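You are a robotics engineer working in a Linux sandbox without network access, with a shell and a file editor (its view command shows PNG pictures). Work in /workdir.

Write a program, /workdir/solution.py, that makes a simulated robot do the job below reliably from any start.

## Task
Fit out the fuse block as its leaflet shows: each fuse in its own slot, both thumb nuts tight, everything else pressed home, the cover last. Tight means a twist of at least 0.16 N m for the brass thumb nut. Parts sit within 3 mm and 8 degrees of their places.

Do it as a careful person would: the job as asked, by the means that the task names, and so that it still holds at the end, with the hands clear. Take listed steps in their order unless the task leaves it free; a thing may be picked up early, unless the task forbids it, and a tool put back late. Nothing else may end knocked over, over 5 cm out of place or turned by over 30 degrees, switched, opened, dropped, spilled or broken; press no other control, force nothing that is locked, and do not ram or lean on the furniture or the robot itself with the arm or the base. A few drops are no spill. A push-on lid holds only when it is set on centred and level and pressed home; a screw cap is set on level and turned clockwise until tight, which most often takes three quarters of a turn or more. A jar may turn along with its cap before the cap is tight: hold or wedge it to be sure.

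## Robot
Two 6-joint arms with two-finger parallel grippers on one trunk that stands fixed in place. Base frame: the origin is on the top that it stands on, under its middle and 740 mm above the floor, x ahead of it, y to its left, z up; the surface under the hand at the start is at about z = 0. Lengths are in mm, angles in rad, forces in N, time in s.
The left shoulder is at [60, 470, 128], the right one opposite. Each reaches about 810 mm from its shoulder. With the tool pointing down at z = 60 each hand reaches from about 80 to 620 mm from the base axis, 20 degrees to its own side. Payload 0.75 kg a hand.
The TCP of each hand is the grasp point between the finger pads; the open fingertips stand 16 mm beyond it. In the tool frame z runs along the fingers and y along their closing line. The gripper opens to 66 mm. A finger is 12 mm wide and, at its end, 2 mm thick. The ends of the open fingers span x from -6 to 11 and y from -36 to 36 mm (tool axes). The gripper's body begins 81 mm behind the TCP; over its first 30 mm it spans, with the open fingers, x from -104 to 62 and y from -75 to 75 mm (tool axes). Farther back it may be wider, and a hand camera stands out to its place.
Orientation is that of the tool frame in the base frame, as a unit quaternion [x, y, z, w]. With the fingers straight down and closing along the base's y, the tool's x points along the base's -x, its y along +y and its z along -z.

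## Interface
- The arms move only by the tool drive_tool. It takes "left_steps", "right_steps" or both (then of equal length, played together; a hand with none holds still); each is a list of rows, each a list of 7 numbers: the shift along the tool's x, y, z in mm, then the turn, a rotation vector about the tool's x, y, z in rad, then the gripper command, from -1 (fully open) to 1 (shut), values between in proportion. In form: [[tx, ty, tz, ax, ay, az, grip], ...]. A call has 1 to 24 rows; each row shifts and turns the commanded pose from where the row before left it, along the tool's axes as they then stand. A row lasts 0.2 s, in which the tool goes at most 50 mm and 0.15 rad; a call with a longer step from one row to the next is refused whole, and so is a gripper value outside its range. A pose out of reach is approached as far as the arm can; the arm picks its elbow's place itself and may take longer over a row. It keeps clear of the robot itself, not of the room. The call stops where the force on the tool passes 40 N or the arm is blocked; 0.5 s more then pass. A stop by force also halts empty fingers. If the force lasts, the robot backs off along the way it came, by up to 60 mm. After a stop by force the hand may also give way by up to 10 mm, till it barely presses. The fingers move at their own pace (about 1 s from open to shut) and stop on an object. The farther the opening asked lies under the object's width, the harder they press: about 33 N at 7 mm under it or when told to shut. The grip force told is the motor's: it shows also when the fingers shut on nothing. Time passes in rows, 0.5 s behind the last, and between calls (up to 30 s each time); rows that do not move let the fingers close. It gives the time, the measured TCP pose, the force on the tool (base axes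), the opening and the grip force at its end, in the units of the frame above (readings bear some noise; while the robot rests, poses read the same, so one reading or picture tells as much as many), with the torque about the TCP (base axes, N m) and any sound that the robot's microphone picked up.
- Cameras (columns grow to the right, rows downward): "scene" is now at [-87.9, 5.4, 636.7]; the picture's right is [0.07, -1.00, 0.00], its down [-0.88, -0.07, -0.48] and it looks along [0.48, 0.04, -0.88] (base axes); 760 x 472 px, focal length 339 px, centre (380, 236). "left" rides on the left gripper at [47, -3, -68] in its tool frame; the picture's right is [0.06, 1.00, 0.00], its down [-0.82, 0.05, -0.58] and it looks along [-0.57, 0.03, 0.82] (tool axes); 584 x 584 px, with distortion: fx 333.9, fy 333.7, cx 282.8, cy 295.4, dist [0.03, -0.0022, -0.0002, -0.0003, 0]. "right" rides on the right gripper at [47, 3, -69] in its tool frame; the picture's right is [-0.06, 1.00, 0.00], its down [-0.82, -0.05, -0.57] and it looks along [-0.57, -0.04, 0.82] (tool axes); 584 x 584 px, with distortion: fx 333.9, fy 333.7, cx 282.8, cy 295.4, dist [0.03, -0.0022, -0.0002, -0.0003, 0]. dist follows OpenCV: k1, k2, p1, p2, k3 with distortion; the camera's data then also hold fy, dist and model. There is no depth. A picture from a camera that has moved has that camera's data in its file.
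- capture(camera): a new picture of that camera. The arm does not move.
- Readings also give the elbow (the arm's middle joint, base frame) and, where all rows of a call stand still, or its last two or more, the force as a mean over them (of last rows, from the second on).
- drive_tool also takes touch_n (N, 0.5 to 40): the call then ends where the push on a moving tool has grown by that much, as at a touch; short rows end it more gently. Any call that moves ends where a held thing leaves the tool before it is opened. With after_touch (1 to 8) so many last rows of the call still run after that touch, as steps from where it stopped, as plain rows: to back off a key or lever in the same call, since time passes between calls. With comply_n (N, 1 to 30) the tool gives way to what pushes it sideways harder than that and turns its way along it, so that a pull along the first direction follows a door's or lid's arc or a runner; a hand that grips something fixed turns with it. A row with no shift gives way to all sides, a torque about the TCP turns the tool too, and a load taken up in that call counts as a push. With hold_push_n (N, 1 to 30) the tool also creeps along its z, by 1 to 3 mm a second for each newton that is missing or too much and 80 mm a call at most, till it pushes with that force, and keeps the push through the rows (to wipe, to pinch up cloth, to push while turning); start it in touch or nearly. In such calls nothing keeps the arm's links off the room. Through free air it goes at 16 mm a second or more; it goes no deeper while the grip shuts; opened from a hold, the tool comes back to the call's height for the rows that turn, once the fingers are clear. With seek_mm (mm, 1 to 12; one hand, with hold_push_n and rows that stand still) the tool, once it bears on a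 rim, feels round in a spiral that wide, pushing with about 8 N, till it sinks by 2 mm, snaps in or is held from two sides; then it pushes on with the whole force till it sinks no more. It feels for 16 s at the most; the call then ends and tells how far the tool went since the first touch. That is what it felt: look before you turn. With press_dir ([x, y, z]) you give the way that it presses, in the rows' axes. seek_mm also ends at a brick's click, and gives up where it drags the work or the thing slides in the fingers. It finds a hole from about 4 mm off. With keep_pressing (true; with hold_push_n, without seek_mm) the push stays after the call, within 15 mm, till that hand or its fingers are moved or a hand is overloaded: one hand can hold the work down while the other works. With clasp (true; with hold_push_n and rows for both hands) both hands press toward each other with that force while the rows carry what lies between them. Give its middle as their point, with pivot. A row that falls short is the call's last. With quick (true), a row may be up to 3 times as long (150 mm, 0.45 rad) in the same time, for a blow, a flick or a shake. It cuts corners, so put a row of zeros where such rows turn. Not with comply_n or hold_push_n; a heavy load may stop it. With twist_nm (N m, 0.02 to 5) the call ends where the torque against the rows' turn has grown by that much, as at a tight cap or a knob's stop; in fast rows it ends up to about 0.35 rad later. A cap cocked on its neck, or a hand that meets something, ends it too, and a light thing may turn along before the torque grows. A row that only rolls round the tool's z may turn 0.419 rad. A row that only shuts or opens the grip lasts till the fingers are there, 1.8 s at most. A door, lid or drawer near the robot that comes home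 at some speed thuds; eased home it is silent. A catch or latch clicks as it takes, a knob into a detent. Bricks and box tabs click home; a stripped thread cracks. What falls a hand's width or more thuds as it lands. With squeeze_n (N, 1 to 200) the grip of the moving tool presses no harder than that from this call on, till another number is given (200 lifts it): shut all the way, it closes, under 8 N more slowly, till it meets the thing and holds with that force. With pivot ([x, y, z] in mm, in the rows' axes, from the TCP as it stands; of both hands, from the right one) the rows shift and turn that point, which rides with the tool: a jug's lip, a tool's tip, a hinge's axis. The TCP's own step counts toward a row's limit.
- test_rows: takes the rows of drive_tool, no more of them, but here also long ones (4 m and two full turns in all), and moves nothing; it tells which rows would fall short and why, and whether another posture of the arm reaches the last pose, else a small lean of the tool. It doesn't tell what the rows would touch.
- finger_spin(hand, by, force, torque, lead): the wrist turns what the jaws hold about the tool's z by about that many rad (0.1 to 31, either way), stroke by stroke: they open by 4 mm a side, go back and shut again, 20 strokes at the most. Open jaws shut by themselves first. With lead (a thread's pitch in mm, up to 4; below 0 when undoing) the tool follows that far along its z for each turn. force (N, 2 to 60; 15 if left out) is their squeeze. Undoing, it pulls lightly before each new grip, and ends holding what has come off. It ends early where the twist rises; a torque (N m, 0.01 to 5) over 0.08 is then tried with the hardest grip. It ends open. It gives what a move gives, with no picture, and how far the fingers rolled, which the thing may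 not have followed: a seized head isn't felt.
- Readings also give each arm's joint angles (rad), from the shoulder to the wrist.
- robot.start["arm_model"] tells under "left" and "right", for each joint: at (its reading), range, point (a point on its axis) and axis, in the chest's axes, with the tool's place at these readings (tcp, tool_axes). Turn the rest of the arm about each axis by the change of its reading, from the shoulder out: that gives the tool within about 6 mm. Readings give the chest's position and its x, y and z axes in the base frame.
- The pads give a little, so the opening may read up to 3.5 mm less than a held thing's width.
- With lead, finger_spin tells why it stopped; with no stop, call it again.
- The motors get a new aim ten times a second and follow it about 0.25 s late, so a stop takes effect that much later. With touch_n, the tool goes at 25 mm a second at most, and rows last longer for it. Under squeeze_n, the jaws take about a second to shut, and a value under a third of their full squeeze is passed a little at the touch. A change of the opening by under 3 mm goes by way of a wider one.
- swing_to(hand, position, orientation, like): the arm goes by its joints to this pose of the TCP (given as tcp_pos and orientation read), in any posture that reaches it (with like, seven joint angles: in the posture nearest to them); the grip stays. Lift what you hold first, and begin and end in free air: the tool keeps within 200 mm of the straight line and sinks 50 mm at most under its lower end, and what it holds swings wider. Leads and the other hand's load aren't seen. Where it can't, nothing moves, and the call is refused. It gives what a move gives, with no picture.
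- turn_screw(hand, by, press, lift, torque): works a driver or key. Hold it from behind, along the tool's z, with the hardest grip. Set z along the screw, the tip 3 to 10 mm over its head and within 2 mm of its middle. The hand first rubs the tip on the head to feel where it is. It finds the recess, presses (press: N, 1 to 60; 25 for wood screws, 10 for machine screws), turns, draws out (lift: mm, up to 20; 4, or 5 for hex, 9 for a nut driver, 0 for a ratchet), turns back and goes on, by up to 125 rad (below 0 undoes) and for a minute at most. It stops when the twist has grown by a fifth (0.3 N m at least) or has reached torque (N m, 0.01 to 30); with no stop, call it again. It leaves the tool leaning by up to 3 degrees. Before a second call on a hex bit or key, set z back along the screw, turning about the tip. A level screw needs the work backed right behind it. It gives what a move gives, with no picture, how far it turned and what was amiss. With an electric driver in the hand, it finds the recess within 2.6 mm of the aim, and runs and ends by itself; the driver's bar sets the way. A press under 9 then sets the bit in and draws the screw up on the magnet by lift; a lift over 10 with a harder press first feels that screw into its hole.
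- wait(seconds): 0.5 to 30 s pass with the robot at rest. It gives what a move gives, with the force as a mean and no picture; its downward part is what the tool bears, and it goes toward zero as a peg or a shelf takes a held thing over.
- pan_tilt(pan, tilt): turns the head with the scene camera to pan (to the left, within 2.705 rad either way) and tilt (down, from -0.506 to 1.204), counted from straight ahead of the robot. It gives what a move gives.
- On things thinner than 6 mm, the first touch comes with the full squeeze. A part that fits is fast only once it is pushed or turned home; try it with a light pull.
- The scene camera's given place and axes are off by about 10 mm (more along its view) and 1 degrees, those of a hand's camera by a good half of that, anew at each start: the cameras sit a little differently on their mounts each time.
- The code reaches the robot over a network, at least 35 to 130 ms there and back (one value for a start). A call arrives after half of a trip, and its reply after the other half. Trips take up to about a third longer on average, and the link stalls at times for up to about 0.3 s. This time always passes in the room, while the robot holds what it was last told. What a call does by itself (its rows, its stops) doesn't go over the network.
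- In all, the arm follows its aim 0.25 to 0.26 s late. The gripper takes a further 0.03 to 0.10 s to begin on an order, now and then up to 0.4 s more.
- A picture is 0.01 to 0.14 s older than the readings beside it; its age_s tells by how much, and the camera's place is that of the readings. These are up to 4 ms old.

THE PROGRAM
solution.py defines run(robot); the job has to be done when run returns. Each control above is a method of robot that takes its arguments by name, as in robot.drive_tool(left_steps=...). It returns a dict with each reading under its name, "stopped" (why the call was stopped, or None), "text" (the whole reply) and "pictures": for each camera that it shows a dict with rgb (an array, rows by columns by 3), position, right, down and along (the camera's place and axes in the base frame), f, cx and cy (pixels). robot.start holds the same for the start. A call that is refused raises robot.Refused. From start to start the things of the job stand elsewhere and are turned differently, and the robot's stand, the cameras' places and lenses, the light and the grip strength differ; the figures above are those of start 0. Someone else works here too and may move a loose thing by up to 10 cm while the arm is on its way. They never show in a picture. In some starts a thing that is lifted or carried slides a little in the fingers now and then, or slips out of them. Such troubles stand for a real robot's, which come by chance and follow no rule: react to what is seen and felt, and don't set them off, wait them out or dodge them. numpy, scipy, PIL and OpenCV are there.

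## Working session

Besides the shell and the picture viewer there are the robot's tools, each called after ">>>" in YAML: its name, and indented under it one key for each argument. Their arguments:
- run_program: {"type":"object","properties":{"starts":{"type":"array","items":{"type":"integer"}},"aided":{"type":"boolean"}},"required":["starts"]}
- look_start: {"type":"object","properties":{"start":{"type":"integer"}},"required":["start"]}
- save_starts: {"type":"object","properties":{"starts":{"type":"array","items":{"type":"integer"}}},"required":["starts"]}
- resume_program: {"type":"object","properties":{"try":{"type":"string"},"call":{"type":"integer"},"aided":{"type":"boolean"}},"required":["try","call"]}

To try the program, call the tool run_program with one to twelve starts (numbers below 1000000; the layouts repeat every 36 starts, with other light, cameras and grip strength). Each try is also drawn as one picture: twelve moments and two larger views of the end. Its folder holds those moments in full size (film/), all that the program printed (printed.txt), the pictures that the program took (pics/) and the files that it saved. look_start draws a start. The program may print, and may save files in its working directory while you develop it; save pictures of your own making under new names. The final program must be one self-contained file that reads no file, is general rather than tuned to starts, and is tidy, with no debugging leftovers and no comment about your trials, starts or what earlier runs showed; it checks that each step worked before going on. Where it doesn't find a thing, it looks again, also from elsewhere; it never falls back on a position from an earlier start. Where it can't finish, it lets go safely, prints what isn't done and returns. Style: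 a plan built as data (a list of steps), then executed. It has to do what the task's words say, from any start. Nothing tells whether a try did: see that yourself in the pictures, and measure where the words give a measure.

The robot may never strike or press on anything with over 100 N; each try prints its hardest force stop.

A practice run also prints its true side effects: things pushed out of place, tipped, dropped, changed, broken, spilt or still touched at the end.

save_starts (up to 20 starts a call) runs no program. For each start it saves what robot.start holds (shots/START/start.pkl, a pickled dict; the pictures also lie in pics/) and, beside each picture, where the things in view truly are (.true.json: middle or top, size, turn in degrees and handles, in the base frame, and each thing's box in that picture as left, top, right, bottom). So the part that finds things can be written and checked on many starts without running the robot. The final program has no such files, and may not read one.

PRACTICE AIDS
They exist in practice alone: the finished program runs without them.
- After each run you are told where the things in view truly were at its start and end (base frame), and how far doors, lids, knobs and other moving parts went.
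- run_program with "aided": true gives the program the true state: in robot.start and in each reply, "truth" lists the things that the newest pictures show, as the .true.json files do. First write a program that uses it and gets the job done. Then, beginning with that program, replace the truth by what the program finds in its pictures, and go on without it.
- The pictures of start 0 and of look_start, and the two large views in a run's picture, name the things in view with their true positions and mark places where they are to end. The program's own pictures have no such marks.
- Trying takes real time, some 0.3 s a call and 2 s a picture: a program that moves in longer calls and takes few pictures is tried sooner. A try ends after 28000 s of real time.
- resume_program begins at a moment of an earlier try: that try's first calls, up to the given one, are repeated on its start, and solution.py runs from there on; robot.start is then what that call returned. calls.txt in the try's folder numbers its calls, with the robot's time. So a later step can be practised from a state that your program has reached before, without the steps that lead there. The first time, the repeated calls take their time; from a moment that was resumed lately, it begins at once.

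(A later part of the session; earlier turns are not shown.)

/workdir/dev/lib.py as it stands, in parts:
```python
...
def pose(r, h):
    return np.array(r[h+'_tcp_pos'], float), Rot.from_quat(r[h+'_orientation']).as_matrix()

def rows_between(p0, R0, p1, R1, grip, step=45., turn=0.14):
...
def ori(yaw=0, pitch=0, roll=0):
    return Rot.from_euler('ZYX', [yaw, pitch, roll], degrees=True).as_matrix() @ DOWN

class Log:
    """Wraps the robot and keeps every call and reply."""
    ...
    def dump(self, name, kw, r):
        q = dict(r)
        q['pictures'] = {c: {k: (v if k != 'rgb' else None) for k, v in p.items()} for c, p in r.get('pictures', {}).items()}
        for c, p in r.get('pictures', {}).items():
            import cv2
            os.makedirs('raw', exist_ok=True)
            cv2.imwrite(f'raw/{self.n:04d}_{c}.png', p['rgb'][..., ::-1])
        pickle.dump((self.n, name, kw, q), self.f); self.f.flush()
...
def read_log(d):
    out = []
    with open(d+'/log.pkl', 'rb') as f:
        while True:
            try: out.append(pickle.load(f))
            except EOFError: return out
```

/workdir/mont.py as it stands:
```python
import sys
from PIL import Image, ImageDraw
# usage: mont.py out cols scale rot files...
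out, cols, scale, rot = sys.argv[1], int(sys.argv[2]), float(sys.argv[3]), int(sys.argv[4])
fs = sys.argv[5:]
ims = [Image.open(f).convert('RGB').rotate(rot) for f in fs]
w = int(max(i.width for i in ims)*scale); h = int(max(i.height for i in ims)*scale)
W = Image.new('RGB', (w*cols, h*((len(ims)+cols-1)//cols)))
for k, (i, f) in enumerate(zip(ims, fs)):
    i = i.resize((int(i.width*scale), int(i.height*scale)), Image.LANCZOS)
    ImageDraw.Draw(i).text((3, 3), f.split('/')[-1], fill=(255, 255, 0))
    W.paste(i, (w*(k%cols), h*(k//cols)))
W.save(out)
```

```bash
cd /workdir; cat >> dev/lib.py <<'EOF'

J6 = [0, 1, 3, 4, 5, 6]
def rotm(v):
    return Rot.from_rotvec(v).as_matrix()
def rvec(R):
    return Rot.from_matrix(R).as_rotvec()
class Chain:
    def __init__(self, model, chest=(0, 0, 128.)):
        self.q0 = np.array(model['at'])[J6]
        self.lim = np.array(model['range'])[J6]
        self.pt = np.array(model['point'])[J6] + chest
        self.ax = np.array(model['axis'])[J6]; self.ax /= np.linalg.norm(self.ax, axis=1)[:, None]
        self.tcp = np.array(model['tcp']) + chest
        self.R = Rot.from_matrix(np.array(model['tool_axes']).T).as_matrix()
    def fk(self, q, jac=False):
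        R = np.eye(3); t = np.zeros(3); P = []; A = []
        for j in range(6):
            P.append(R @ self.pt[j] + t); A.append(R @ self.ax[j])
            Q = rotm(self.ax[j]*(q[j]-self.q0[j]))
            t = t + R @ (self.pt[j] - Q @ self.pt[j]); R = R @ Q
        p = R @ self.tcp + t
        if jac:
            P = np.array(P); A = np.array(A)
            return p, R @ self.R, np.vstack([np.cross(A, p-P).T, A.T])
        return p, R @ self.R
    def ik(self, p, R, q):
        q = np.array(q, float)
        for _ in range(50):
            p0, R0, J = self.fk(q, True)
            e = np.r_[p-p0, rvec(R @ R0.T)*200]
            if np.abs(e).max() < 1e-3: break
            J = J*np.array([1, 1, 1, 200, 200, 200])[:, None]
            dq = np.linalg.solve(J.T @ J + 1*np.eye(6), J.T @ e)
            q += dq*min(1, 0.3/np.abs(dq).max())
        return q
def joints(r, h): return np.array(r[h+'_joint angles'])[J6]
EOF
cat > dev/a1.py <<'EOF'
from lib import *
for s in range(3):
    L = read_log(f'/workdir/runs/005_start{s}')
    st = L[0][3]; h='left'
    ch = Chain(st['arm_model'][h])
    cp, cR = pose(st, h)
    print('start err', ch.fk(ch.q0)[0]-cp, np.degrees(rvec(ch.fk(ch.q0)[1]@cR.T)))
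    E=[];T=[];D=[]
    for n, name, kw, r in L[1:]:
        if 'left_tcp_pos' not in r: continue
        for row in kw.get('left_steps', []):
            cp = cp + cR @ row[:3]; cR = cR @ rotm(row[3:6])
        if n<3: continue
        q = joints(r, h); p, R = pose(r, h)
        pf, Rf, J = ch.fk(q, True)
        D.append(np.r_[pf-p, np.degrees(rvec(Rf@R.T))])
        qm = ch.ik(p, R, q); qc = ch.ik(cp, cR, q)
        tau = J.T @ np.r_[np.array(r[h+'_contact_force'])/1000, r[h+'_torque']]
        E.append(qc-qm); T.append(tau)
    E=np.array(E);T=np.array(T);D=np.array(D)
    print('fk-read mean', D.mean(0), 'sd', D.std(0))
    print('err min', E.min(0)*1000, 'max', E.max(0)*1000)
    for j in range(6):
        a=np.polyfit(E[:,j],T[:,j],1); print(j, a, np.std(T[:,j]-np.polyval(a,E[:,j])).round(3), end=' | ')
    print()
import cv2
img=np.full((900,1500,3),255,np.uint8)
for j in range(6):
    for e,t in zip(E[:,j],T[:,j]):
        cv2.circle(img,(int(250+500*(j%3)+e*12000),int(225+450*(j//3)-t*(80 if j<3 else 500))),3,(0,0,200),-1)
    cv2.drawMarker(img,(250+500*(j%3),225+450*(j//3)),(0,0,0),cv2.MARKER_CROSS,300)
cv2.imwrite('/workdir/view/a.png',img)
EOF
cd dev; python3 a1.py
```

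```text
start err [-0.3 -0.1  0. ] [-0.   -0.04  0.03]
fk-read mean [-0.07  0.03 -0.09  0.01  0.01 -0.01] sd [0.27 0.25 0.3  0.07 0.05 0.07]
err min [-10.58 -21.4  -13.61   3.9   -9.    -9.65] max [ 2.21  6.71 17.84  8.11  4.33  3.15]
0 [7.27 0.03] 0.197 | 1 [0.95 0.05] 0.305 | 2 [-74.51   0.27] 0.321 | 3 [-18.     0.13] 0.091 | 4 [84.24  0.37] 0.381 | 5 [-4.72 -0.02] 0.019 | 
start err [ 0.1  0.  -0.1] [-0.   -0.05  0.04]
fk-read mean [ 0.03  0.05  0.05  0.   -0.01 -0.02] sd [0.27 0.23 0.33 0.06 0.05 0.06]
err min [ -9.02 -18.77 -17.04   4.03  -8.83 -10.25] max [ 6.04  9.63 16.57  8.41  4.72  2.92]
0 [-15.61  -0.06] 0.252 | 1 [4.81 0.08] 0.364 | 2 [-68.42   0.11] 0.367 | 3 [14.32 -0.12] 0.119 | 4 [71.41  0.17] 0.368 | 5 [-5.4  -0.02] 0.016 | 
start err [ 0.   0.  -0.2] [-0.   -0.05  0.07]
fk-read mean [-0.04  0.04  0.04 -0.01  0.01  0.03] sd [0.24 0.21 0.3  0.07 0.06 0.07]
err min [ -4.5  -23.52 -14.72   0.44 -11.15  -6.31] max [ 7.4   7.09 18.23  3.89  2.17  9.67]
0 [-21.32   0.05] 0.264 | 1 [11.47  0.13] 0.313 | 2 [-72.93   0.54] 0.42 | 3 [18.09 -0.05] 0.121 | 4 [66.58  0.55] 0.419 | 5 [-4.04 -0.  ] 0.02 | 
```

```bash
cd /workdir; cat > solution.py <<'EOF'
import sys; sys.path.insert(0, '/workdir/dev')
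from lib import *
def run(robot):
    rb = Log(robot)
    ch = {h: Chain(robot.start['arm_model'][h]) for h in ('left', 'right')}
    cmd = {h: pose(robot.start, h) for h in ch}
    def go(h, p, R, grip=-1):
        rows = rows_between(*cmd[h], np.array(p, float), R, grip) + [[0]*6+[grip]]*2
        for i in range(0, len(rows), 24):
            r = rb.drive_tool(**{h+'_steps': rows[i:i+24]})
            if r['stopped']: print(h, p, r['stopped'])
        cmd[h] = (np.array(p, float), R)
    rng = np.random.default_rng(int(abs(robot.start['left_tcp_pos'][0])*10))
    go('right', [330, -420, 280], ori())
    for h, s in (('left', 1), ('right', -1)):
        go(h, [250, 0, 200], ori())
        for g in (-1, -0.3, 0.4, 1):
            go(h, [250, 0, 200], ori(0, 20), g); rb.wait(seconds=1); rb.capture(camera=h)
        n = 0
        while n < 22:
            yaw = rng.uniform(-150, 60)*s
            R = Rot.from_rotvec(np.r_[rng.uniform(-25, 25, 2), 0], degrees=True).as_matrix() @ ori(yaw, rng.uniform(0, 25))
            look = R @ np.array([-0.57, 0, 0.82])
            d = rng.uniform(190, 330)
            cam = np.array([245, 0, 36]) + np.r_[rng.uniform(-30, 30, 2), 0] - d*(R @ rotm([0, 0.3, 0]) @ np.array([-0.57, 0, 0.82]))
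            p = cam - R @ np.array([47, 0, -68])
            if p[2] < 135 or p[0] > 380 or p[0] < 150: continue
            q = ch[h].ik(p, R, joints(rb.r, h))
            if np.linalg.norm(ch[h].fk(q)[0]-p) > 1 or (q < ch[h].lim[:, 0]+0.1).any() or (q > ch[h].lim[:, 1]-0.1).any() or q[4] < 0.4: continue
            mid = ori(-45*s)
            if np.linalg.norm(rvec(cmd[h][1].T @ R)) > 1.5: go(h, [250, 0, 200], mid)
            go(h, p, R); rb.capture(camera=h); n += 1
        go(h, [250, 0, 200], ori(-45*s))
        go(h, [330, 420*s, 280], ori())
EOF
```

```text
(no output)
```

>>> run_program:
  starts: [0,1,2,3]

```text
start 0: the program ran to its end; ended at 194 s after 131 calls; force stops 0; side effects: none; picture: runs/006_start0/film.png
truly, at the start (base frame, mm): main fuse strip middle [224.0, -387.0, 7.0], turned 156.0 degrees; orange fuse middle [356.0, 230.0, 3.0], turned 151.0 degrees; red fuse middle [162.0, 361.0, 3.0], turned -107.0 degrees; blue fuse middle [213.0, 140.0, 8.0], turned -90.0 degrees; yellow fuse middle [333.0, 156.0, 3.0], turned 33.0 degrees; white fuse middle [105.0, -23.0, 3.0], turned -91.0 degrees; green fuse middle [273.0, 469.0, 3.0], turned 39.0 degrees; black relay middle [128.0, 239.0, 18.0], turned 149.0 degrees; black relay middle [126.0, 151.0, 18.0], turned -24.0 degrees; silver flasher can middle [334.0, 73.0, 22.0], turned 156.0 degrees; brass thumb nut middle [63.0, -55.0, 7.0], turned 157.0 degrees; red stud boot middle [286.0, -296.0, 7.0], turned 138.0 degrees; brass thumb nut middle [201.0, -244.0, 7.0], turned -157.0 degrees; red stud boot middle [203.0, -182.0, 7.0], turned -49.0 degrees; clear cover middle [391.0, -120.0, 48.0], turned 78.0 degrees; fuse rest middle [270.0, 305.0, 7.0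], turned -90.0 degrees
truly, at the end (base frame, mm): main fuse strip middle [224.0, -387.0, 7.0], turned 156.0 degrees; orange fuse middle [356.0, 230.0, 3.0], turned 151.0 degrees; red fuse middle [162.0, 361.0, 3.0], turned -107.0 degrees; blue fuse middle [213.0, 140.0, 8.0], turned -90.0 degrees; yellow fuse middle [333.0, 156.0, 3.0], turned 33.0 degrees; white fuse middle [105.0, -23.0, 3.0], turned -91.0 degrees; green fuse middle [273.0, 469.0, 3.0], turned 39.0 degrees; black relay middle [128.0, 239.0, 18.0], turned 149.0 degrees; black relay middle [126.0, 151.0, 18.0], turned -24.0 degrees; silver flasher can middle [334.0, 73.0, 22.0], turned 156.0 degrees; brass thumb nut middle [63.0, -55.0, 7.0], turned 157.0 degrees; red stud boot middle [286.0, -296.0, 7.0], turned 138.0 degrees; brass thumb nut middle [201.0, -244.0, 7.0], turned -157.0 degrees; red stud boot middle [203.0, -182.0, 7.0], turned -49.0 degrees; clear cover middle [391.0, -120.0, 48.0], turned 78.0 degrees; fuse rest middle [270.0, 305.0, 7.0], turned -90.0 degrees

start 1: the program ran to its end; ended at 193 s after 134 calls; force stops 0; side effects: none; picture: runs/006_start1/film.png
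truly, at the start (base frame, mm): main fuse strip middle [468.0, -80.0, 7.0], turned -6.0 degrees; orange fuse middle [247.0, 457.0, 3.0], turned -141.0 degrees; red fuse middle [318.0, 101.0, 3.0], turned 153.0 degrees; blue fuse middle [421.0, -13.0, 3.0], turned 53.0 degrees; yellow fuse middle [439.0, 136.0, 3.0], turned 15.0 degrees; white fuse middle [123.0, -17.0, 3.0], turned -25.0 degrees; green fuse middle [212.0, 146.0, 3.0], turned 125.0 degrees; black relay middle [468.0, 87.0, 18.0], turned -148.0 degrees; black relay middle [96.0, 286.0, 18.0], turned 174.0 degrees; silver flasher can middle [110.0, 197.0, 22.0], turned -72.0 degrees; brass thumb nut middle [235.0, -359.0, 7.0], turned -9.0 degrees; red stud boot middle [136.0, -314.0, 7.0], turned -174.0 degrees; brass thumb nut middle [468.0, -447.0, 7.0], turned -72.0 degrees; red stud boot middle [499.0, -304.0, 7.0], turned 37.0 degrees; clear cover middle [397.0, -304.0, 48.0], turned -100.0 degrees; fuse rest middle [320.0, 255.0, 7.0], turned -90.0 degrees
truly, at the end (base frame, mm): main fuse strip middle [468.0, -80.0, 7.0], turned -6.0 degrees; orange fuse middle [247.0, 457.0, 3.0], turned -141.0 degrees; red fuse middle [318.0, 101.0, 3.0], turned 153.0 degrees; blue fuse middle [421.0, -13.0, 3.0], turned 53.0 degrees; yellow fuse middle [439.0, 136.0, 3.0], turned 15.0 degrees; white fuse middle [123.0, -17.0, 3.0], turned -25.0 degrees; green fuse middle [212.0, 146.0, 3.0], turned 125.0 degrees; black relay middle [468.0, 87.0, 18.0], turned -148.0 degrees; black relay middle [96.0, 286.0, 18.0], turned 174.0 degrees; silver flasher can middle [110.0, 197.0, 22.0], turned -72.0 degrees; brass thumb nut middle [235.0, -359.0, 7.0], turned -9.0 degrees; red stud boot middle [136.0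, -314.0, 7.0], turned -174.0 degrees; brass thumb nut middle [468.0, -447.0, 7.0], turned -72.0 degrees; red stud boot middle [499.0, -304.0, 7.0], turned 37.0 degrees; clear cover middle [397.0, -304.0, 48.0], turned -100.0 degrees; fuse rest middle [320.0, 255.0, 7.0], turned -90.0 degrees

start 2: the program ran to its end; ended at 189 s after 135 calls; force stops 0; side effects: none; picture: runs/006_start2/film.png
truly, at the start (base frame, mm): main fuse strip middle [433.0, -153.0, 7.0], turned -108.0 degrees; orange fuse middle [142.0, 75.0, 3.0], turned -34.0 degrees; red fuse middle [372.0, 406.0, 3.0], turned 93.0 degrees; blue fuse middle [91.0, 204.0, 3.0], turned -8.0 degrees; yellow fuse middle [169.0, -107.0, 3.0], turned 136.0 degrees; white fuse middle [216.0, 390.0, 3.0], turned -128.0 degrees; green fuse middle [138.0, 32.0, 3.0], turned 83.0 degrees; black relay middle [427.0, 115.0, 18.0], turned -147.0 degrees; black relay middle [369.0, 94.0, 18.0], turned 165.0 degrees; silver flasher can middle [142.0, 316.0, 22.0], turned -125.0 degrees; brass thumb nut middle [373.0, -236.0, 7.0], turned 17.0 degrees; red stud boot middle [330.0, -513.0, 7.0], turned -19.0 degrees; brass thumb nut middle [310.0, -238.0, 7.0], turned -90.0 degrees; red stud boot middle [279.0, -199.0, 7.0], turned -59.0 degrees; clear cover middle [445.0, -381.0, 48.0], turned -158.0 degrees; fuse rest middle [320.0, 255.0, 7.0], turned -90.0 degrees
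truly, at the end (base frame, mm): main fuse strip middle [433.0, -153.0, 7.0], turned -108.0 degrees; orange fuse middle [142.0, 75.0, 3.0], turned -34.0 degrees; red fuse middle [372.0, 406.0, 3.0], turned 93.0 degrees; blue fuse middle [91.0, 204.0, 3.0], turned -8.0 degrees; yellow fuse middle [169.0, -107.0, 3.0], turned 136.0 degrees; white fuse middle [216.0, 390.0, 3.0], turned -128.0 degrees; green fuse middle [138.0, 32.0, 3.0], turned 83.0 degrees; black relay middle [427.0, 115.0, 18.0], turned -147.0 degrees; black relay middle [369.0, 94.0, 18.0], turned 165.0 degrees; silver flasher can middle [142.0, 316.0, 22.0], turned -125.0 degrees; brass thumb nut middle [373.0, -236.0, 7.0], turned 17.0 degrees; red stud boot middle [330.0, -513.0, 7.0], turned -19.0 degrees; brass thumb nut middle [310.0, -238.0, 7.0], turned -90.0 degrees; red stud boot middle [279.0, -199.0, 7.0], turned -59.0 degrees; clear cover middle [445.0, -381.0, 48.0], turned -158.0 degrees; fuse rest middle [320.0, 255.0, 7.0], turned -90.0 degrees

start 3: the program ran to its end; ended at 197 s after 136 calls; force stops 0; side effects: none; picture: runs/006_start3/film.png
truly, at the start (base frame, mm): main fuse strip middle [22.0, -231.0, 7.0], turned -70.0 degrees; orange fuse middle [336.0, 250.0, 3.0], turned 133.0 degrees; red fuse middle [54.0, 240.0, 3.0], turned 143.0 degrees; blue fuse middle [199.0, 543.0, 3.0], turned 167.0 degrees; yellow fuse middle [353.0, 354.0, 3.0], turned 108.0 degrees; white fuse middle [274.0, 529.0, 3.0], turned 164.0 degrees; green fuse middle [114.0, 263.0, 3.0], turned 112.0 degrees; black relay middle [382.0, 432.0, 18.0], turned -107.0 degrees; black relay middle [357.0, 145.0, 18.0], turned -166.0 degrees; brass thumb nut middle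 [157.0, -250.0, 7.0], turned -95.0 degrees; red stud boot middle [98.0, -149.0, 7.0], turned 39.0 degrees; brass thumb nut middle [327.0, -38.0, 7.0], turned 75.0 degrees; red stud boot middle [73.0, -91.0, 7.0], turned -140.0 degrees; clear cover middle [310.0, -302.0, 48.0], turned -111.0 degrees; fuse rest middle [220.0, 355.0, 7.0], turned -90.0 degrees; leaflet middle [524.0, 121.0, 133.0], turned -90.0 degrees
truly, at the end (base frame, mm): main fuse strip middle [22.0, -231.0, 7.0], turned -70.0 degrees; orange fuse middle [336.0, 250.0, 3.0], turned 133.0 degrees; red fuse middle [54.0, 240.0, 3.0], turned 143.0 degrees; blue fuse middle [199.0, 543.0, 3.0], turned 167.0 degrees; yellow fuse middle [353.0, 354.0, 3.0], turned 108.0 degrees; white fuse middle [274.0, 529.0, 3.0], turned 164.0 degrees; green fuse middle [114.0, 263.0, 3.0], turned 112.0 degrees; black relay middle [382.0, 432.0, 18.0], turned -107.0 degrees; black relay middle [357.0, 145.0, 18.0], turned -166.0 degrees; silver flasher can middle [116.0, 180.0, 22.0], turned 104.0 degrees; brass thumb nut middle [157.0, -250.0, 7.0], turned -95.0 degrees; red stud boot middle [98.0, -149.0, 7.0], turned 39.0 degrees; brass thumb nut middle [327.0, -38.0, 7.0], turned 75.0 degrees; red stud boot middle [73.0, -91.0, 7.0], turned -140.0 degrees; clear cover middle [310.0, -302.0, 48.0], turned -111.0 degrees; fuse rest middle [220.0, 355.0, 7.0], turned -90.0 degrees
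```

```bash
cd /workdir; ls -l --time-style=full-iso runs/006_start*/{solution.py,log.pkl} | awk '{print $7,$9}'; python3 mont.py view/a.png 6 0.5 180 $(ls runs/006_start0/raw/*right.png | sed -n 2,25p)
```

```text
18:42:07.060550022 runs/006_start0/log.pkl
18:38:05.371532403 runs/006_start0/solution.py
18:42:06.855619546 runs/006_start1/log.pkl
18:38:05.782814947 runs/006_start1/solution.py
18:41:59.485767264 runs/006_start2/log.pkl
18:38:03.907975696 runs/006_start2/solution.py
18:42:15.172589594 runs/006_start3/log.pkl
18:38:04.183762003 runs/006_start3/solution.py
```

View /workdir/view/a.png

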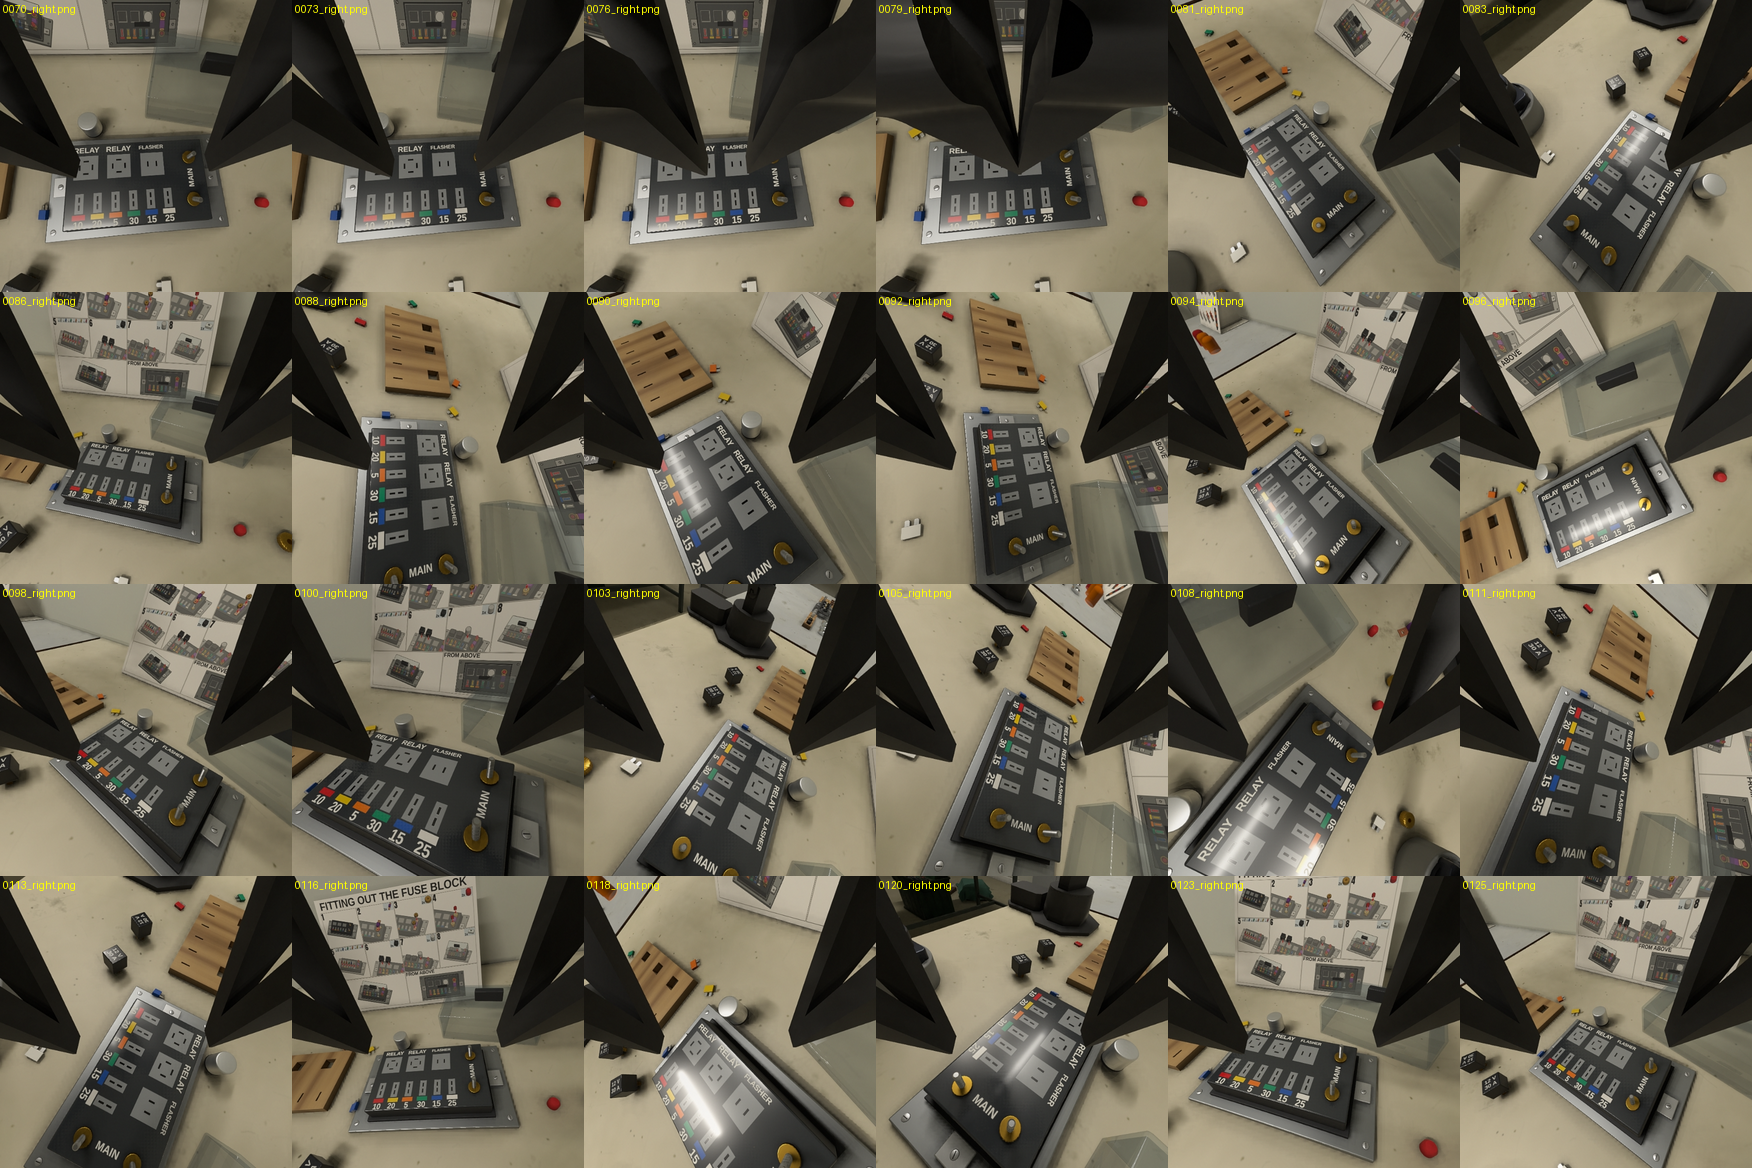

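```bash
cd /workdir; cat >> dev/lib.py <<'EOF'

import cv2
def load_pics(d):
    out = []; last = None
    for n, name, kw, r in read_log(d):
        if 'left_tcp_pos' in r: last = r
        for c, p in r['pictures'].items():
            p = dict(p); p['rgb'] = cv2.imread(f'{d}/raw/{n:04d}_{c}.png')[..., ::-1].copy()
            out.append((n, c, p, last))
    return out
def cam_pose(p):
    return np.array(p['position'], float), Rot.from_matrix(np.array([p['right'], p['down'], p['along']]).T).as_matrix()
def project(pic, C, R, X):
    Y = (np.asarray(X, float)-C) @ R
    x, y = Y[..., 0]/Y[..., 2], Y[..., 1]/Y[..., 2]
    k1, k2, p1, p2, k3 = pic.get('dist', np.zeros(5))
    r2 = x*x+y*y; s = 1+r2*(k1+r2*(k2+r2*k3))
    return np.stack([pic['f']*(x*s+2*p1*x*y+p2*(r2+2*x*x))+pic['cx'], pic.get('fy', pic['f'])*(y*s+p1*(r2+2*y*y)+2*p2*x*y)+pic['cy']], -1)
def ortho(pic, C, R, z, x0, x1, y0, y1, res):
    xs = np.arange(x1, x0, -res); ys = np.arange(y1, y0, -res)
    X = np.stack(np.broadcast_arrays(xs[:, None], ys[None], z), -1)
    uv = project(pic, C, R, X).astype(np.float32)
    return cv2.remap(pic['rgb'], uv[..., 0], uv[..., 1], cv2.INTER_CUBIC)
def save(name, rgb): cv2.imwrite('/workdir/view/'+name+'.png', np.ascontiguousarray(rgb[..., ::-1]))
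EOF
cat > dev/a2.py <<'EOF'
from lib import *
P = {n:p for n,c,p,r in load_pics('/workdir/runs/006_start0') if c=='right'}
p = P[103]
o = ortho(p, *cam_pose(p), 36., 170, 330, -130, 130, 0.2)
save('a', o)
print(p['position'],p['along'])
EOF
cd dev; python3 a2.py
```

```text
[200.2 -79.4 255.8] [-0.06  0.65 -0.76]
```

View /workdir/view/a.png

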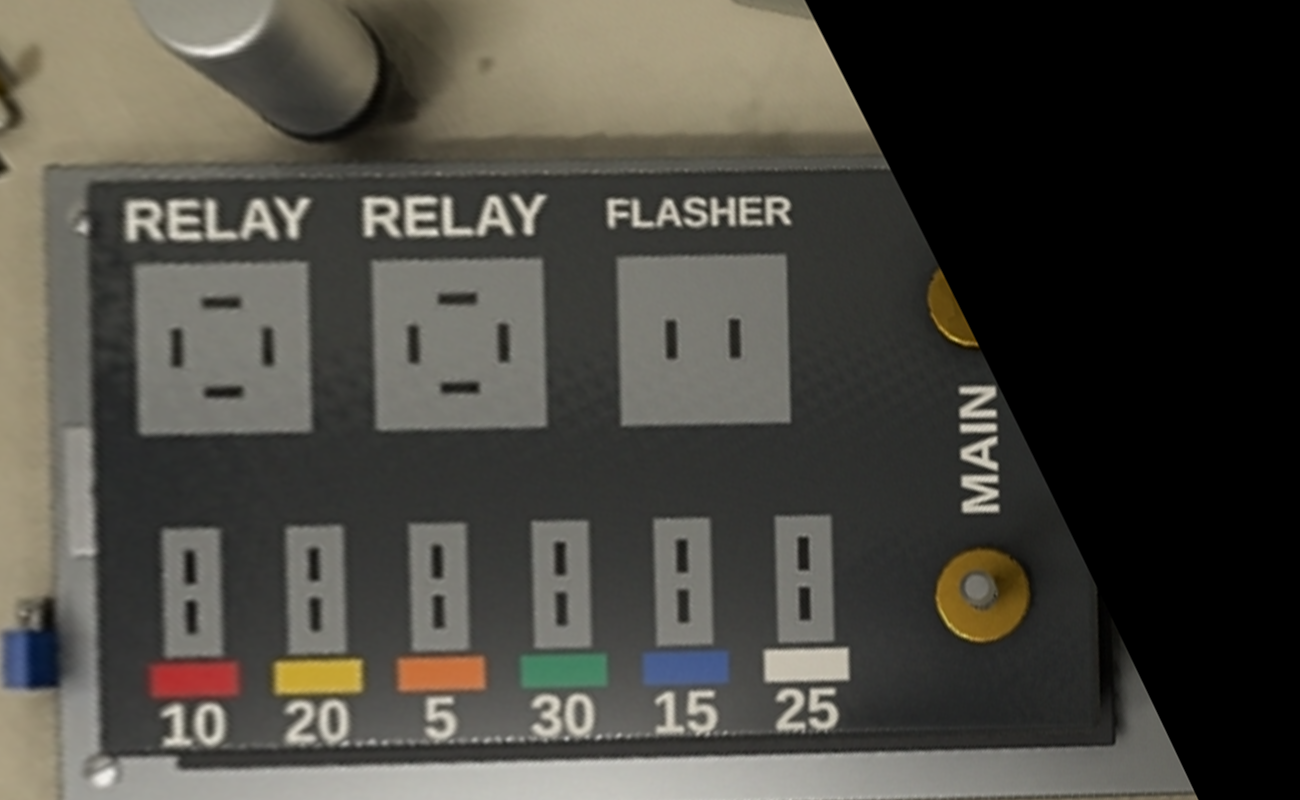

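```bash
cd /workdir; cat > dev/blk.py <<'EOF'
from lib import *
from scipy import ndimage as ndi
def make_rects(t):
    R = []
    for i in range(6):
        y = t['fy0']-i*t['fp']
        R.append((t['fx'], y, t['fl'], t['fw'], 1))
        R.append((t['lx'], y, t['ll'], t['lw'], 1))
        for s in (-1, 1): R.append((t['fx']+s*t['fs'], y, t['sl'], t['sw'], -1))
    for k in ('r1', 'r2', 'r3'):
        R.append((t['rx'], t[k], t['rw'], t['rw'], 1))
        d = t['rs'] if k != 'r3' else t['cs']
        for s in (-1, 1):
            R.append((t['rx'], t[k]+s*d, t['rl'], t['sw'], -1))
            if k != 'r3': R.append((t['rx']+s*d, t[k], t['sw'], t['rl'], -1))
    return np.array(R)
T0 = dict(fy0=76., fp=23., fx=-24., fl=24., fw=11., lx=-40.5, ll=6.4, lw=16.5, fs=4.7, sl=6.6, sw=2., rx=21.5, r1=69.5, r2=25., r3=-21., rw=32., rs=8.5, cs=6., rl=7.2)
def edge_points(rects, counts=None):
    P = []; N = []; K = []; C = []
    for k, (x, y, l, w, pol) in enumerate(rects):
        for s in (-1, 1):
            for ax, (a, b) in enumerate(((l, w), (w, l))):
                n = int(b/2.5) if counts is None else counts[len(C)]
                C.append(n)
                for f in (np.arange(n)+.5)/max(n, 1)-.5:
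                    d = np.zeros(3); d[ax] = s*a/2; d[1-ax] = f*(b-1.5)
                    nn = np.zeros(3); nn[ax] = -s*pol
                    P.append(np.array([x, y, 0])+d); N.append(nn); K.append(k)
    return np.array(P), np.array(N), np.array(K), C
def render(rects, res, yaw=0):
    im = np.zeros((int(130/res), int(210/res)), np.float32)
    c, s = np.cos(yaw), np.sin(yaw)
    for x, y, l, w, pol in rects:
        q = np.array([[x+a*l/2, y+b*w/2] for a, b in ((1, 1), (1, -1), (-1, -1), (-1, 1))]) @ np.array([[c, s], [-s, c]])
        cv2.fillConvexPoly(im, np.round(np.c_[105-q[:, 1], 65-q[:, 0]]/res*16).astype(np.int32), float(pol > 0), cv2.LINE_8, 4)
    return im
def bright(rgb):
    return np.log(rgb.max(-1).astype(np.float32)+20)
def band(im, s): return cv2.GaussianBlur(im, (0, 0), 1.0)-cv2.GaussianBlur(im, (0, 0), s)
def coarse(pic, C, R, rects, z=42., yaws=np.radians(np.arange(-12, 13, 3)), zs=(-16, -8, 0, 8, 16)):
    best = (-1,)
    for dz in zs:
        o = np.clip(band(bright(ortho(pic, C, R, z+dz, 100, 400, -200, 200, 1.)), 5), -.15, .15)
        for yaw in yaws:
            m = cv2.matchTemplate(o, band(render(rects, 1., yaw), 5), cv2.TM_CCORR)
            _, v, _, (j, i) = cv2.minMaxLoc(m)
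            if v > best[0]: best = (v, np.array([400-i-65, 200-j-105, z+dz]), yaw)
    v, t, yaw = best
    Rb = rotm([0, 0, yaw])
    return Rb.T @ (C-t), Rb.T @ R, v
def measure(pic, gray, C, R, P, N, rng):
    uv = project(pic, C, R, P)
    t = project(pic, C, R, P+np.cross(N, [0, 0, .1]))-uv
    n = np.c_[t[:, 1], -t[:, 0]]/np.linalg.norm(t, axis=1)[:, None]
    n *= np.sign(((project(pic, C, R, P+N*.1)-uv)*n).sum(1))[:, None]
    s = np.arange(-rng-1, rng+1.01, .5)
    xy = (uv[:, None]+n[:, None]*s[None, :, None]).astype(np.float32)
    v = cv2.remap(gray, xy[..., 0], xy[..., 1], cv2.INTER_LINEAR, borderMode=cv2.BORDER_CONSTANT, borderValue=np.nan)
    g = np.nan_to_num(v[:, 2:]-v[:, :-2]); s = s[1:-1]
    k = np.clip(np.argmax(g*(1-.3*(s/rng)**2), 1), 1, len(s)-2); i = np.arange(len(P))
    a, b, c = g[i, k-1], g[i, k], g[i, k+1]
    ok = (b > 4) & (b >= a) & (b >= c) & np.isfinite(v).all(1)
    d = s[k]+.25*(a-c)/np.minimum(a-2*b+c, -1e-3)
    return uv+n*d[:, None], n, ok, b
def refine(pic, C, R, P, N, ranges=(7, 5, 3, 2, 2)):
    gray = cv2.GaussianBlur(pic['rgb'].astype(np.float32).max(-1), (0, 0), .7)
    for rng in ranges:
        m, n, ok, b = measure(pic, gray, C, R, P, N, rng)
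        for it in range(4):
            f = lambda x: ((project(pic, C+x[:3], rotm(x[3:]/200) @ R, P[ok])-m[ok])*n[ok]).sum(1)
            r = f(np.zeros(6)); J = np.array([f(e*.01)-r for e in np.eye(6)]).T/.01
            w = 1/(1+(r/(rng*.2))**2)*np.minimum(b[ok]/12, 1)
            x = np.linalg.solve(J.T @ (J*w[:, None])+1e-3*np.eye(6), -J.T @ (w*r))
            C = C+x[:3]; R = rotm(x[3:]/200) @ R
    inl = ok.copy(); inl[ok] = np.abs(r) < 1.
    return C, R, m, n, inl, np.sqrt(np.mean(r[np.abs(r) < 1]**2))
EOF
cat > dev/a3.py <<'EOF'
from blk import *
rects = make_rects(T0); P, N, K, cnt = edge_points(rects)
print(len(P))
out = []
for s in range(4):
    for n, c, p, r in load_pics(f'/workdir/runs/006_start{s}'):
        if n == 0: continue
        C, R, v = coarse(p, *cam_pose(p), rects)
        C, R, m, nn, inl, rms = refine(p, C, R, P, N)
        print(s, n, c[0], int(v), inl.sum(), round(rms, 2), end=' | ')
        q = dict(p); q.pop('rgb')
        out.append(dict(s=s, n=n, h=c, pic=q, r=r, C=C, R=R, m=m, nn=nn, inl=inl))
pickle.dump(out, open('/workdir/dev/obs.pkl', 'wb'))
EOF
cd dev; time python3 a3.py | cut -c1-1500
```

```text
484
0 5 l 329 409 0.28 | 0 8 l 312 400 0.27 | 0 11 l 282 373 0.29 | 0 14 l 280 392 0.29 | 0 16 l 314 409 0.3 | 0 18 l 314 418 0.34 | 0 21 l 275 390 0.34 | 0 24 l 315 410 0.33 | 0 26 l 321 419 0.31 | 0 28 l 286 427 0.28 | 0 31 l 314 431 0.29 | 0 33 l 306 430 0.29 | 0 35 l 328 426 0.3 | 0 37 l 280 404 0.25 | 0 40 l 237 362 0.26 | 0 43 l 327 428 0.28 | 0 45 l 332 431 0.29 | 0 47 l 336 417 0.31 | 0 49 l 328 426 0.26 | 0 51 l 327 427 0.28 | 0 53 l 294 417 0.29 | 0 55 l 299 407 0.28 | 0 57 l 311 410 0.26 | 0 59 l 319 413 0.32 | 0 62 l 290 420 0.3 | 0 64 l 326 422 0.3 | 0 70 r 303 432 0.33 | 0 73 r 281 407 0.32 | 0 76 r 264 392 0.32 | 0 79 r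 257 390 0.34 | 0 81 r 303 458 0.26 | 0 83 r 242 433 0.29 | 0 86 r 326 465 0.27 | 0 88 r 308 452 0.34 | 0 90 r 256 442 0.34 | 0 92 r 310 446 0.28 | 0 94 r 266 456 0.26 | 0 96 r 227 445 0.29 | 0 98 r 326 455 0.26 | 0 100 r 305 430 0.33 | 0 103 r 318 461 0.28 | 0 105 r 310 450 0.28 | 0 108 r 203 394 0.32 | 0 111 r 304 445 0.31 | 0 113 r 293 454 0.32 | 0 116 r 329 455 0.29 | 0 118 r 143 391 0.3 | 0 120 r 226 444 0.3 | 0 123 r 319 453 0.27 | 0 125 r 323 461 0.25 | 0 127 r 323 411 0.26 | 0 129 r 275 443 0.35 | 1 5 l 293 390 0.31 | 1 8 l 227 311 0.3 | 1 11 l 183 274 0.32 | 1 14 l 108 97 0.48 | 1 17 l 325 448 0.3 | 1 20 l 262 392 0.29 | 1 23 l 267 391 0.34 | 1 26 l 285 441 0.28 | 1 29 l 310 423 0.32 | 1 32 l 276 422 0.31 | 1 34 l 320 445 0.28 | 1 36 l 293 413 0.28 | 1 38 l 299 449 0.29 | 1 40 l 324 457 0.28 | 1 42 l 325 446 0.27 | 1 44 l 330 457 0.27 | 1 47
real	0m32.952s
user	0m31.643s
sys	0m2.805s
```

```bash
cd /workdir; cat > dev/a4.py <<'EOF'
from blk import *
from scipy.optimize import least_squares
obs = [o for o in pickle.load(open('obs.pkl', 'rb')) if o['inl'].sum() > 380]
print(len(obs))
_, N, K, cnt = edge_points(make_rects(T0))
keys = [k for k in T0 if k not in ('fp', 'fy0', 'fx')]
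T = dict(T0)
for it in range(4):
    P = edge_points(make_rects(T), cnt)[0]
    dP = [edge_points(make_rects({**T, k: T[k]+.01}), cnt)[0] for k in keys]
    A = []; B = []
    for o in obs:
        ok = o['inl']; pic = o['pic']
        f = lambda x, P=P: ((project(pic, o['C']+x[:3], rotm(x[3:]/200) @ o['R'], P[ok])-o['m'][ok])*o['nn'][ok]).sum(1)
        for k in range(2):
            r = f(np.zeros(6)); J = np.array([f(e*.01)-r for e in np.eye(6)]).T/.01
            x = np.linalg.lstsq(J, -r, rcond=None)[0]; o['C'] = o['C']+x[:3]; o['R'] = rotm(x[3:]/200) @ o['R']
        r = f(np.zeros(6)); G = np.array([f(np.zeros(6), Q)-r for Q in dP]).T/.01
        Q, _ = np.linalg.qr(J)
        A.append(G-Q @ (Q.T @ G)); B.append(r)
    A = np.vstack(A); B = np.concatenate(B)
    x = np.linalg.lstsq(A, -B, rcond=None)[0]
    for k, v in zip(keys, x): T[k] += v
    print(B.std())
print({k: round(float(v), 2) for k, v in T.items()})
pickle.dump(obs, open('obs2.pkl', 'wb'))
EOF
cd dev; time python3 a4.py
cat > a5.py <<'EOF'
from lib import *
from scipy.optimize import least_squares
obs = pickle.load(open('obs2.pkl', 'rb'))
def links(ch, q):
    R = np.eye(3); t = np.zeros(3); P = []; A = []
    for j in range(6):
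        P.append(R @ ch.pt[j]+t); A.append(R @ ch.ax[j])
        Q = rotm(ch.ax[j]*(q[j]-ch.q0[j])); t = t+R @ (ch.pt[j]-Q @ ch.pt[j]); R = R @ Q
    return np.array(P), np.array(A), R @ ch.tcp+t, R @ ch.R
def gravity(ch, q):
    P, A, p, R = links(ch, q)
    ms = [(1, .8, (P[1]+P[2])/2), (2, .8, (P[2]+P[4])/2), (5, .9, p+R @ [-10, 0, -125])]
    tau = np.zeros(6)
    for last, m, c in ms:
        for j in range(last+1): tau[j] += A[j] @ np.cross((c-P[j])/1000, [0, 0, -9.81*m])
    return tau
for s in range(4):
    st = read_log(f'/workdir/runs/006_start{s}')[0][3]
    ch = {h: Chain(st['arm_model'][h]) for h in ('left', 'right')}
    O = [o for o in obs if o['s'] == s]
    for o in O:
        h = o['h']; p, R = pose(o['r'], h); o['q'] = ch[h].ik(p, R, joints(o['r'], h)); o['tau'] = gravity(ch[h], o['q'])
        C, Rc = cam_pose(o['pic']); o['mc'] = R.T @ (C-p); o['mR'] = R.T @ Rc
    def res(x, mode):
        out = []
        for o in O:
            a = x[7:31] if o['h'] == 'left' else x[31:]
            q = o['q']+a[:6]/1000+(a[12:18]*o['tau']/1000 if mode > 0 else 0)+(a[18:24]*np.tanh(o['tau']/.05)/1000 if mode > 1 else 0)
            p, R = ch[o['h']].fk(q)
            C = p+R @ (o['mc']+a[6:9]); Rc = R @ rotm(a[9:12]/1000) @ o['mR']
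            Rb = rotm(x[3:6]/1000); Cb = x[:3]+Rb @ o['C']*(1+x[6]/1000)
            out.append(np.r_[C-Cb, rvec(Rc @ (Rb @ o['R']).T)*200])
        return np.array(out)
    prior = np.r_[0, 0, 0, 1, 1, 0, 0, np.tile(np.r_[[1/40]*6, [1/5]*3, [1/10]*3, [1/30]*12], 2)]*.5
    for mode in (0, 1, 2):
        x0 = np.zeros(55); x0[:3] = 245, 0, 42
        r = least_squares(lambda x: np.r_[res(x, mode).ravel(), x*prior], x0, max_nfev=6)
        print(s, mode, 'rms', res(r.x, mode).std(0), 'block', r.x[:7])
    np.set_printoptions(precision=1)
    print('   L', r.x[7:31]); print('   R', r.x[31:])
    np.set_printoptions(precision=2)
EOF
time python3 a5.py
```

```text
162
0.27576486244430715
0.18795426716755728
0.18790165315953858
0.18789844646727777
{'fy0': 76.0, 'fp': 23.0, 'fx': -24.0, 'fl': 23.93, 'fw': 10.75, 'lx': -40.58, 'll': 6.0, 'lw': 16.27, 'fs': 4.63, 'sl': 9.49, 'sw': 2.09, 'rx': 21.83, 'r1': 69.06, 'r2': 25.0, 'r3': -21.04, 'rw': 32.21, 'rs': 8.42, 'cs': 6.01, 'rl': 5.31}
0 0 rms [0.59 0.41 0.32 0.28 0.57 0.12] block [239.89   4.74  38.42   0.24  -1.01   3.62   2.69]
0 1 rms [0.59 0.38 0.29 0.27 0.51 0.14] block [240.16   4.1   38.24  -0.69  -1.     3.19   2.58]
0 2 rms [0.59 0.39 0.28 0.27 0.51 0.14] block [240.16   4.07  38.21  -0.81  -1.     3.21   2.53]
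   L [  7.6  13.5   6.8 -32.4  34.  -34.9   1.2  -2.2  -1.3   2.7   6.7   2.9  -0.   -1.   -3.7  -5.3  -2.6  -1.6   0.    7.6   3.8  -0.    0.4  -1.1]
   R [  5.7  -0.7   4.3 -11.6  20.1  21.3  -3.2  -4.4   8.3  -6.9   4.    1.7   0.    0.1  -1.2   7.1   3.7   1.3  -0.   -0.4   2.4   0.3  -0.    0.9]
1 0 rms [0.41 0.43 0.35 0.15 0.23 0.13] block [291.31 -43.97  38.15   0.73  -1.55   3.16  -0.16]
1 1 rms [0.4  0.42 0.33 0.19 0.19 0.12] block [291.45 -44.28  37.89   0.41  -1.58   3.17   0.03]
1 2 rms [0.4  0.42 0.33 0.19 0.19 0.12] block [291.48 -44.27  37.76   0.46  -1.58   3.15   0.03]
   L [  4.3   5.6 -14.5 -28.2  27.7  18.4  -2.6  -1.9  -0.8  -9.5  -2.8  -0.9  -0.   -0.1   3.7  -1.1   3.8  -0.4   0.    3.1  -8.1   0.3  -0.4  -0.7]
   R [ 13.    0.2   4.5 -23.5   0.   46.   -1.6  -4.8   1.4  -3.4  12.1   3.7  -0.   -0.   -1.3   3.6   4.1  -0.5   0.    0.1   2.5   0.    0.1  -1.4]
2 0 rms [0.35 0.35 0.39 0.25 0.37 0.2 ] block [294.46 -49.85  37.07   1.93   0.65 -14.62   0.08]
2 1 rms [0.35 0.3  0.31 0.29 0.26 0.17] block [294.92 -50.08  36.59   1.51   0.33 -14.81   0.03]
2 2 rms [0.36 0.3  0.31 0.29 0.24 0.17] block [294.94 -50.1   36.48   1.46   0.32 -14.81   0.03]
   L [ 26.6   4.7 -14.6 -31.5 -36.  -23.2  -0.9   4.    1.2   5.   -6.8   0.5  -0.   -0.1   5.4   4.4  -2.2  -0.1   0.    2.6  -8.2  -0.5   0.2  -1.8]
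   R [ 13.    4.3 -19.7 -76.8  24.  -23.5   3.7   1.5  -0.6 -10.9  -2.9  -1.4  -0.    0.2   8.6   2.7   2.   -0.4  -0.    2.4 -11.1   0.5   0.4  -1. ]
3 0 rms [0.6  0.33 0.45 0.34 0.35 0.16] block [195.89  56.1   38.36  -0.11  -2.5   -0.04  -2.82]
3 1 rms [0.6  0.32 0.41 0.3  0.32 0.15] block [195.87  56.35  37.95  -0.21  -2.2   -0.18  -2.1 ]
3 2 rms [0.59 0.33 0.41 0.28 0.34 0.15] block [195.93  56.38  37.91  -0.29  -2.06  -0.43  -1.92]
   L [-21.4 -18.4 -37.   37.   24.8   9.9  -3.1   1.5   4.8 -12.5  12.2  -0.9   0.    2.   15.7  -2.7  -0.4  -0.2   0.  -10.4 -20.8   2.1  -0.9  -4.6]
   R [ -2.9  -1.4   5.3  12.9 -16.4  41.6   1.8  -3.5  -4.8  -2.8   8.9   3.1   0.   -0.1  -0.4   3.7   0.5  -0.6  -0.   -0.8   3.   -0.7   0.4   1.9]
real	0m2.133s
user	0m2.540s
sys	0m0.114s

real	0m21.070s
user	0m26.442s
sys	0m0.087s
```

```bash
cd /workdir
cat > dev/a6.py <<'EOF'
from lib import *
P = {n:p for n,c,p,r in load_pics('/workdir/runs/006_start0') if c=='right'}
ims = [np.clip((P[n]['rgb'][::-1,::-1]/255.)**.5*300,0,255).astype(np.uint8) for n in (81, 76)]
save('a', cv2.resize(np.hstack(ims), None, fx=1.5, fy=1.5, interpolation=cv2.INTER_CUBIC))
EOF
cd dev; python3 a6.py; cd ..; python3 - <<'EOF'
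from PIL import Image
a=Image.open('shots/12/pics/000_scene.png').crop((230,0,400,190)).resize((680,760),Image.LANCZOS)
b=Image.open('shots/9/pics/000_scene.png').crop((290,10,530,220)).resize((868,760),Image.LANCZOS)
W=Image.new('RGB',(1548,760)); W.paste(a,(0,0)); W.paste(b,(680,0))
W.point(lambda v:min(255,(v/255)**.5*280)).save('view/b.png')
EOF
```

```text
(no output)
```

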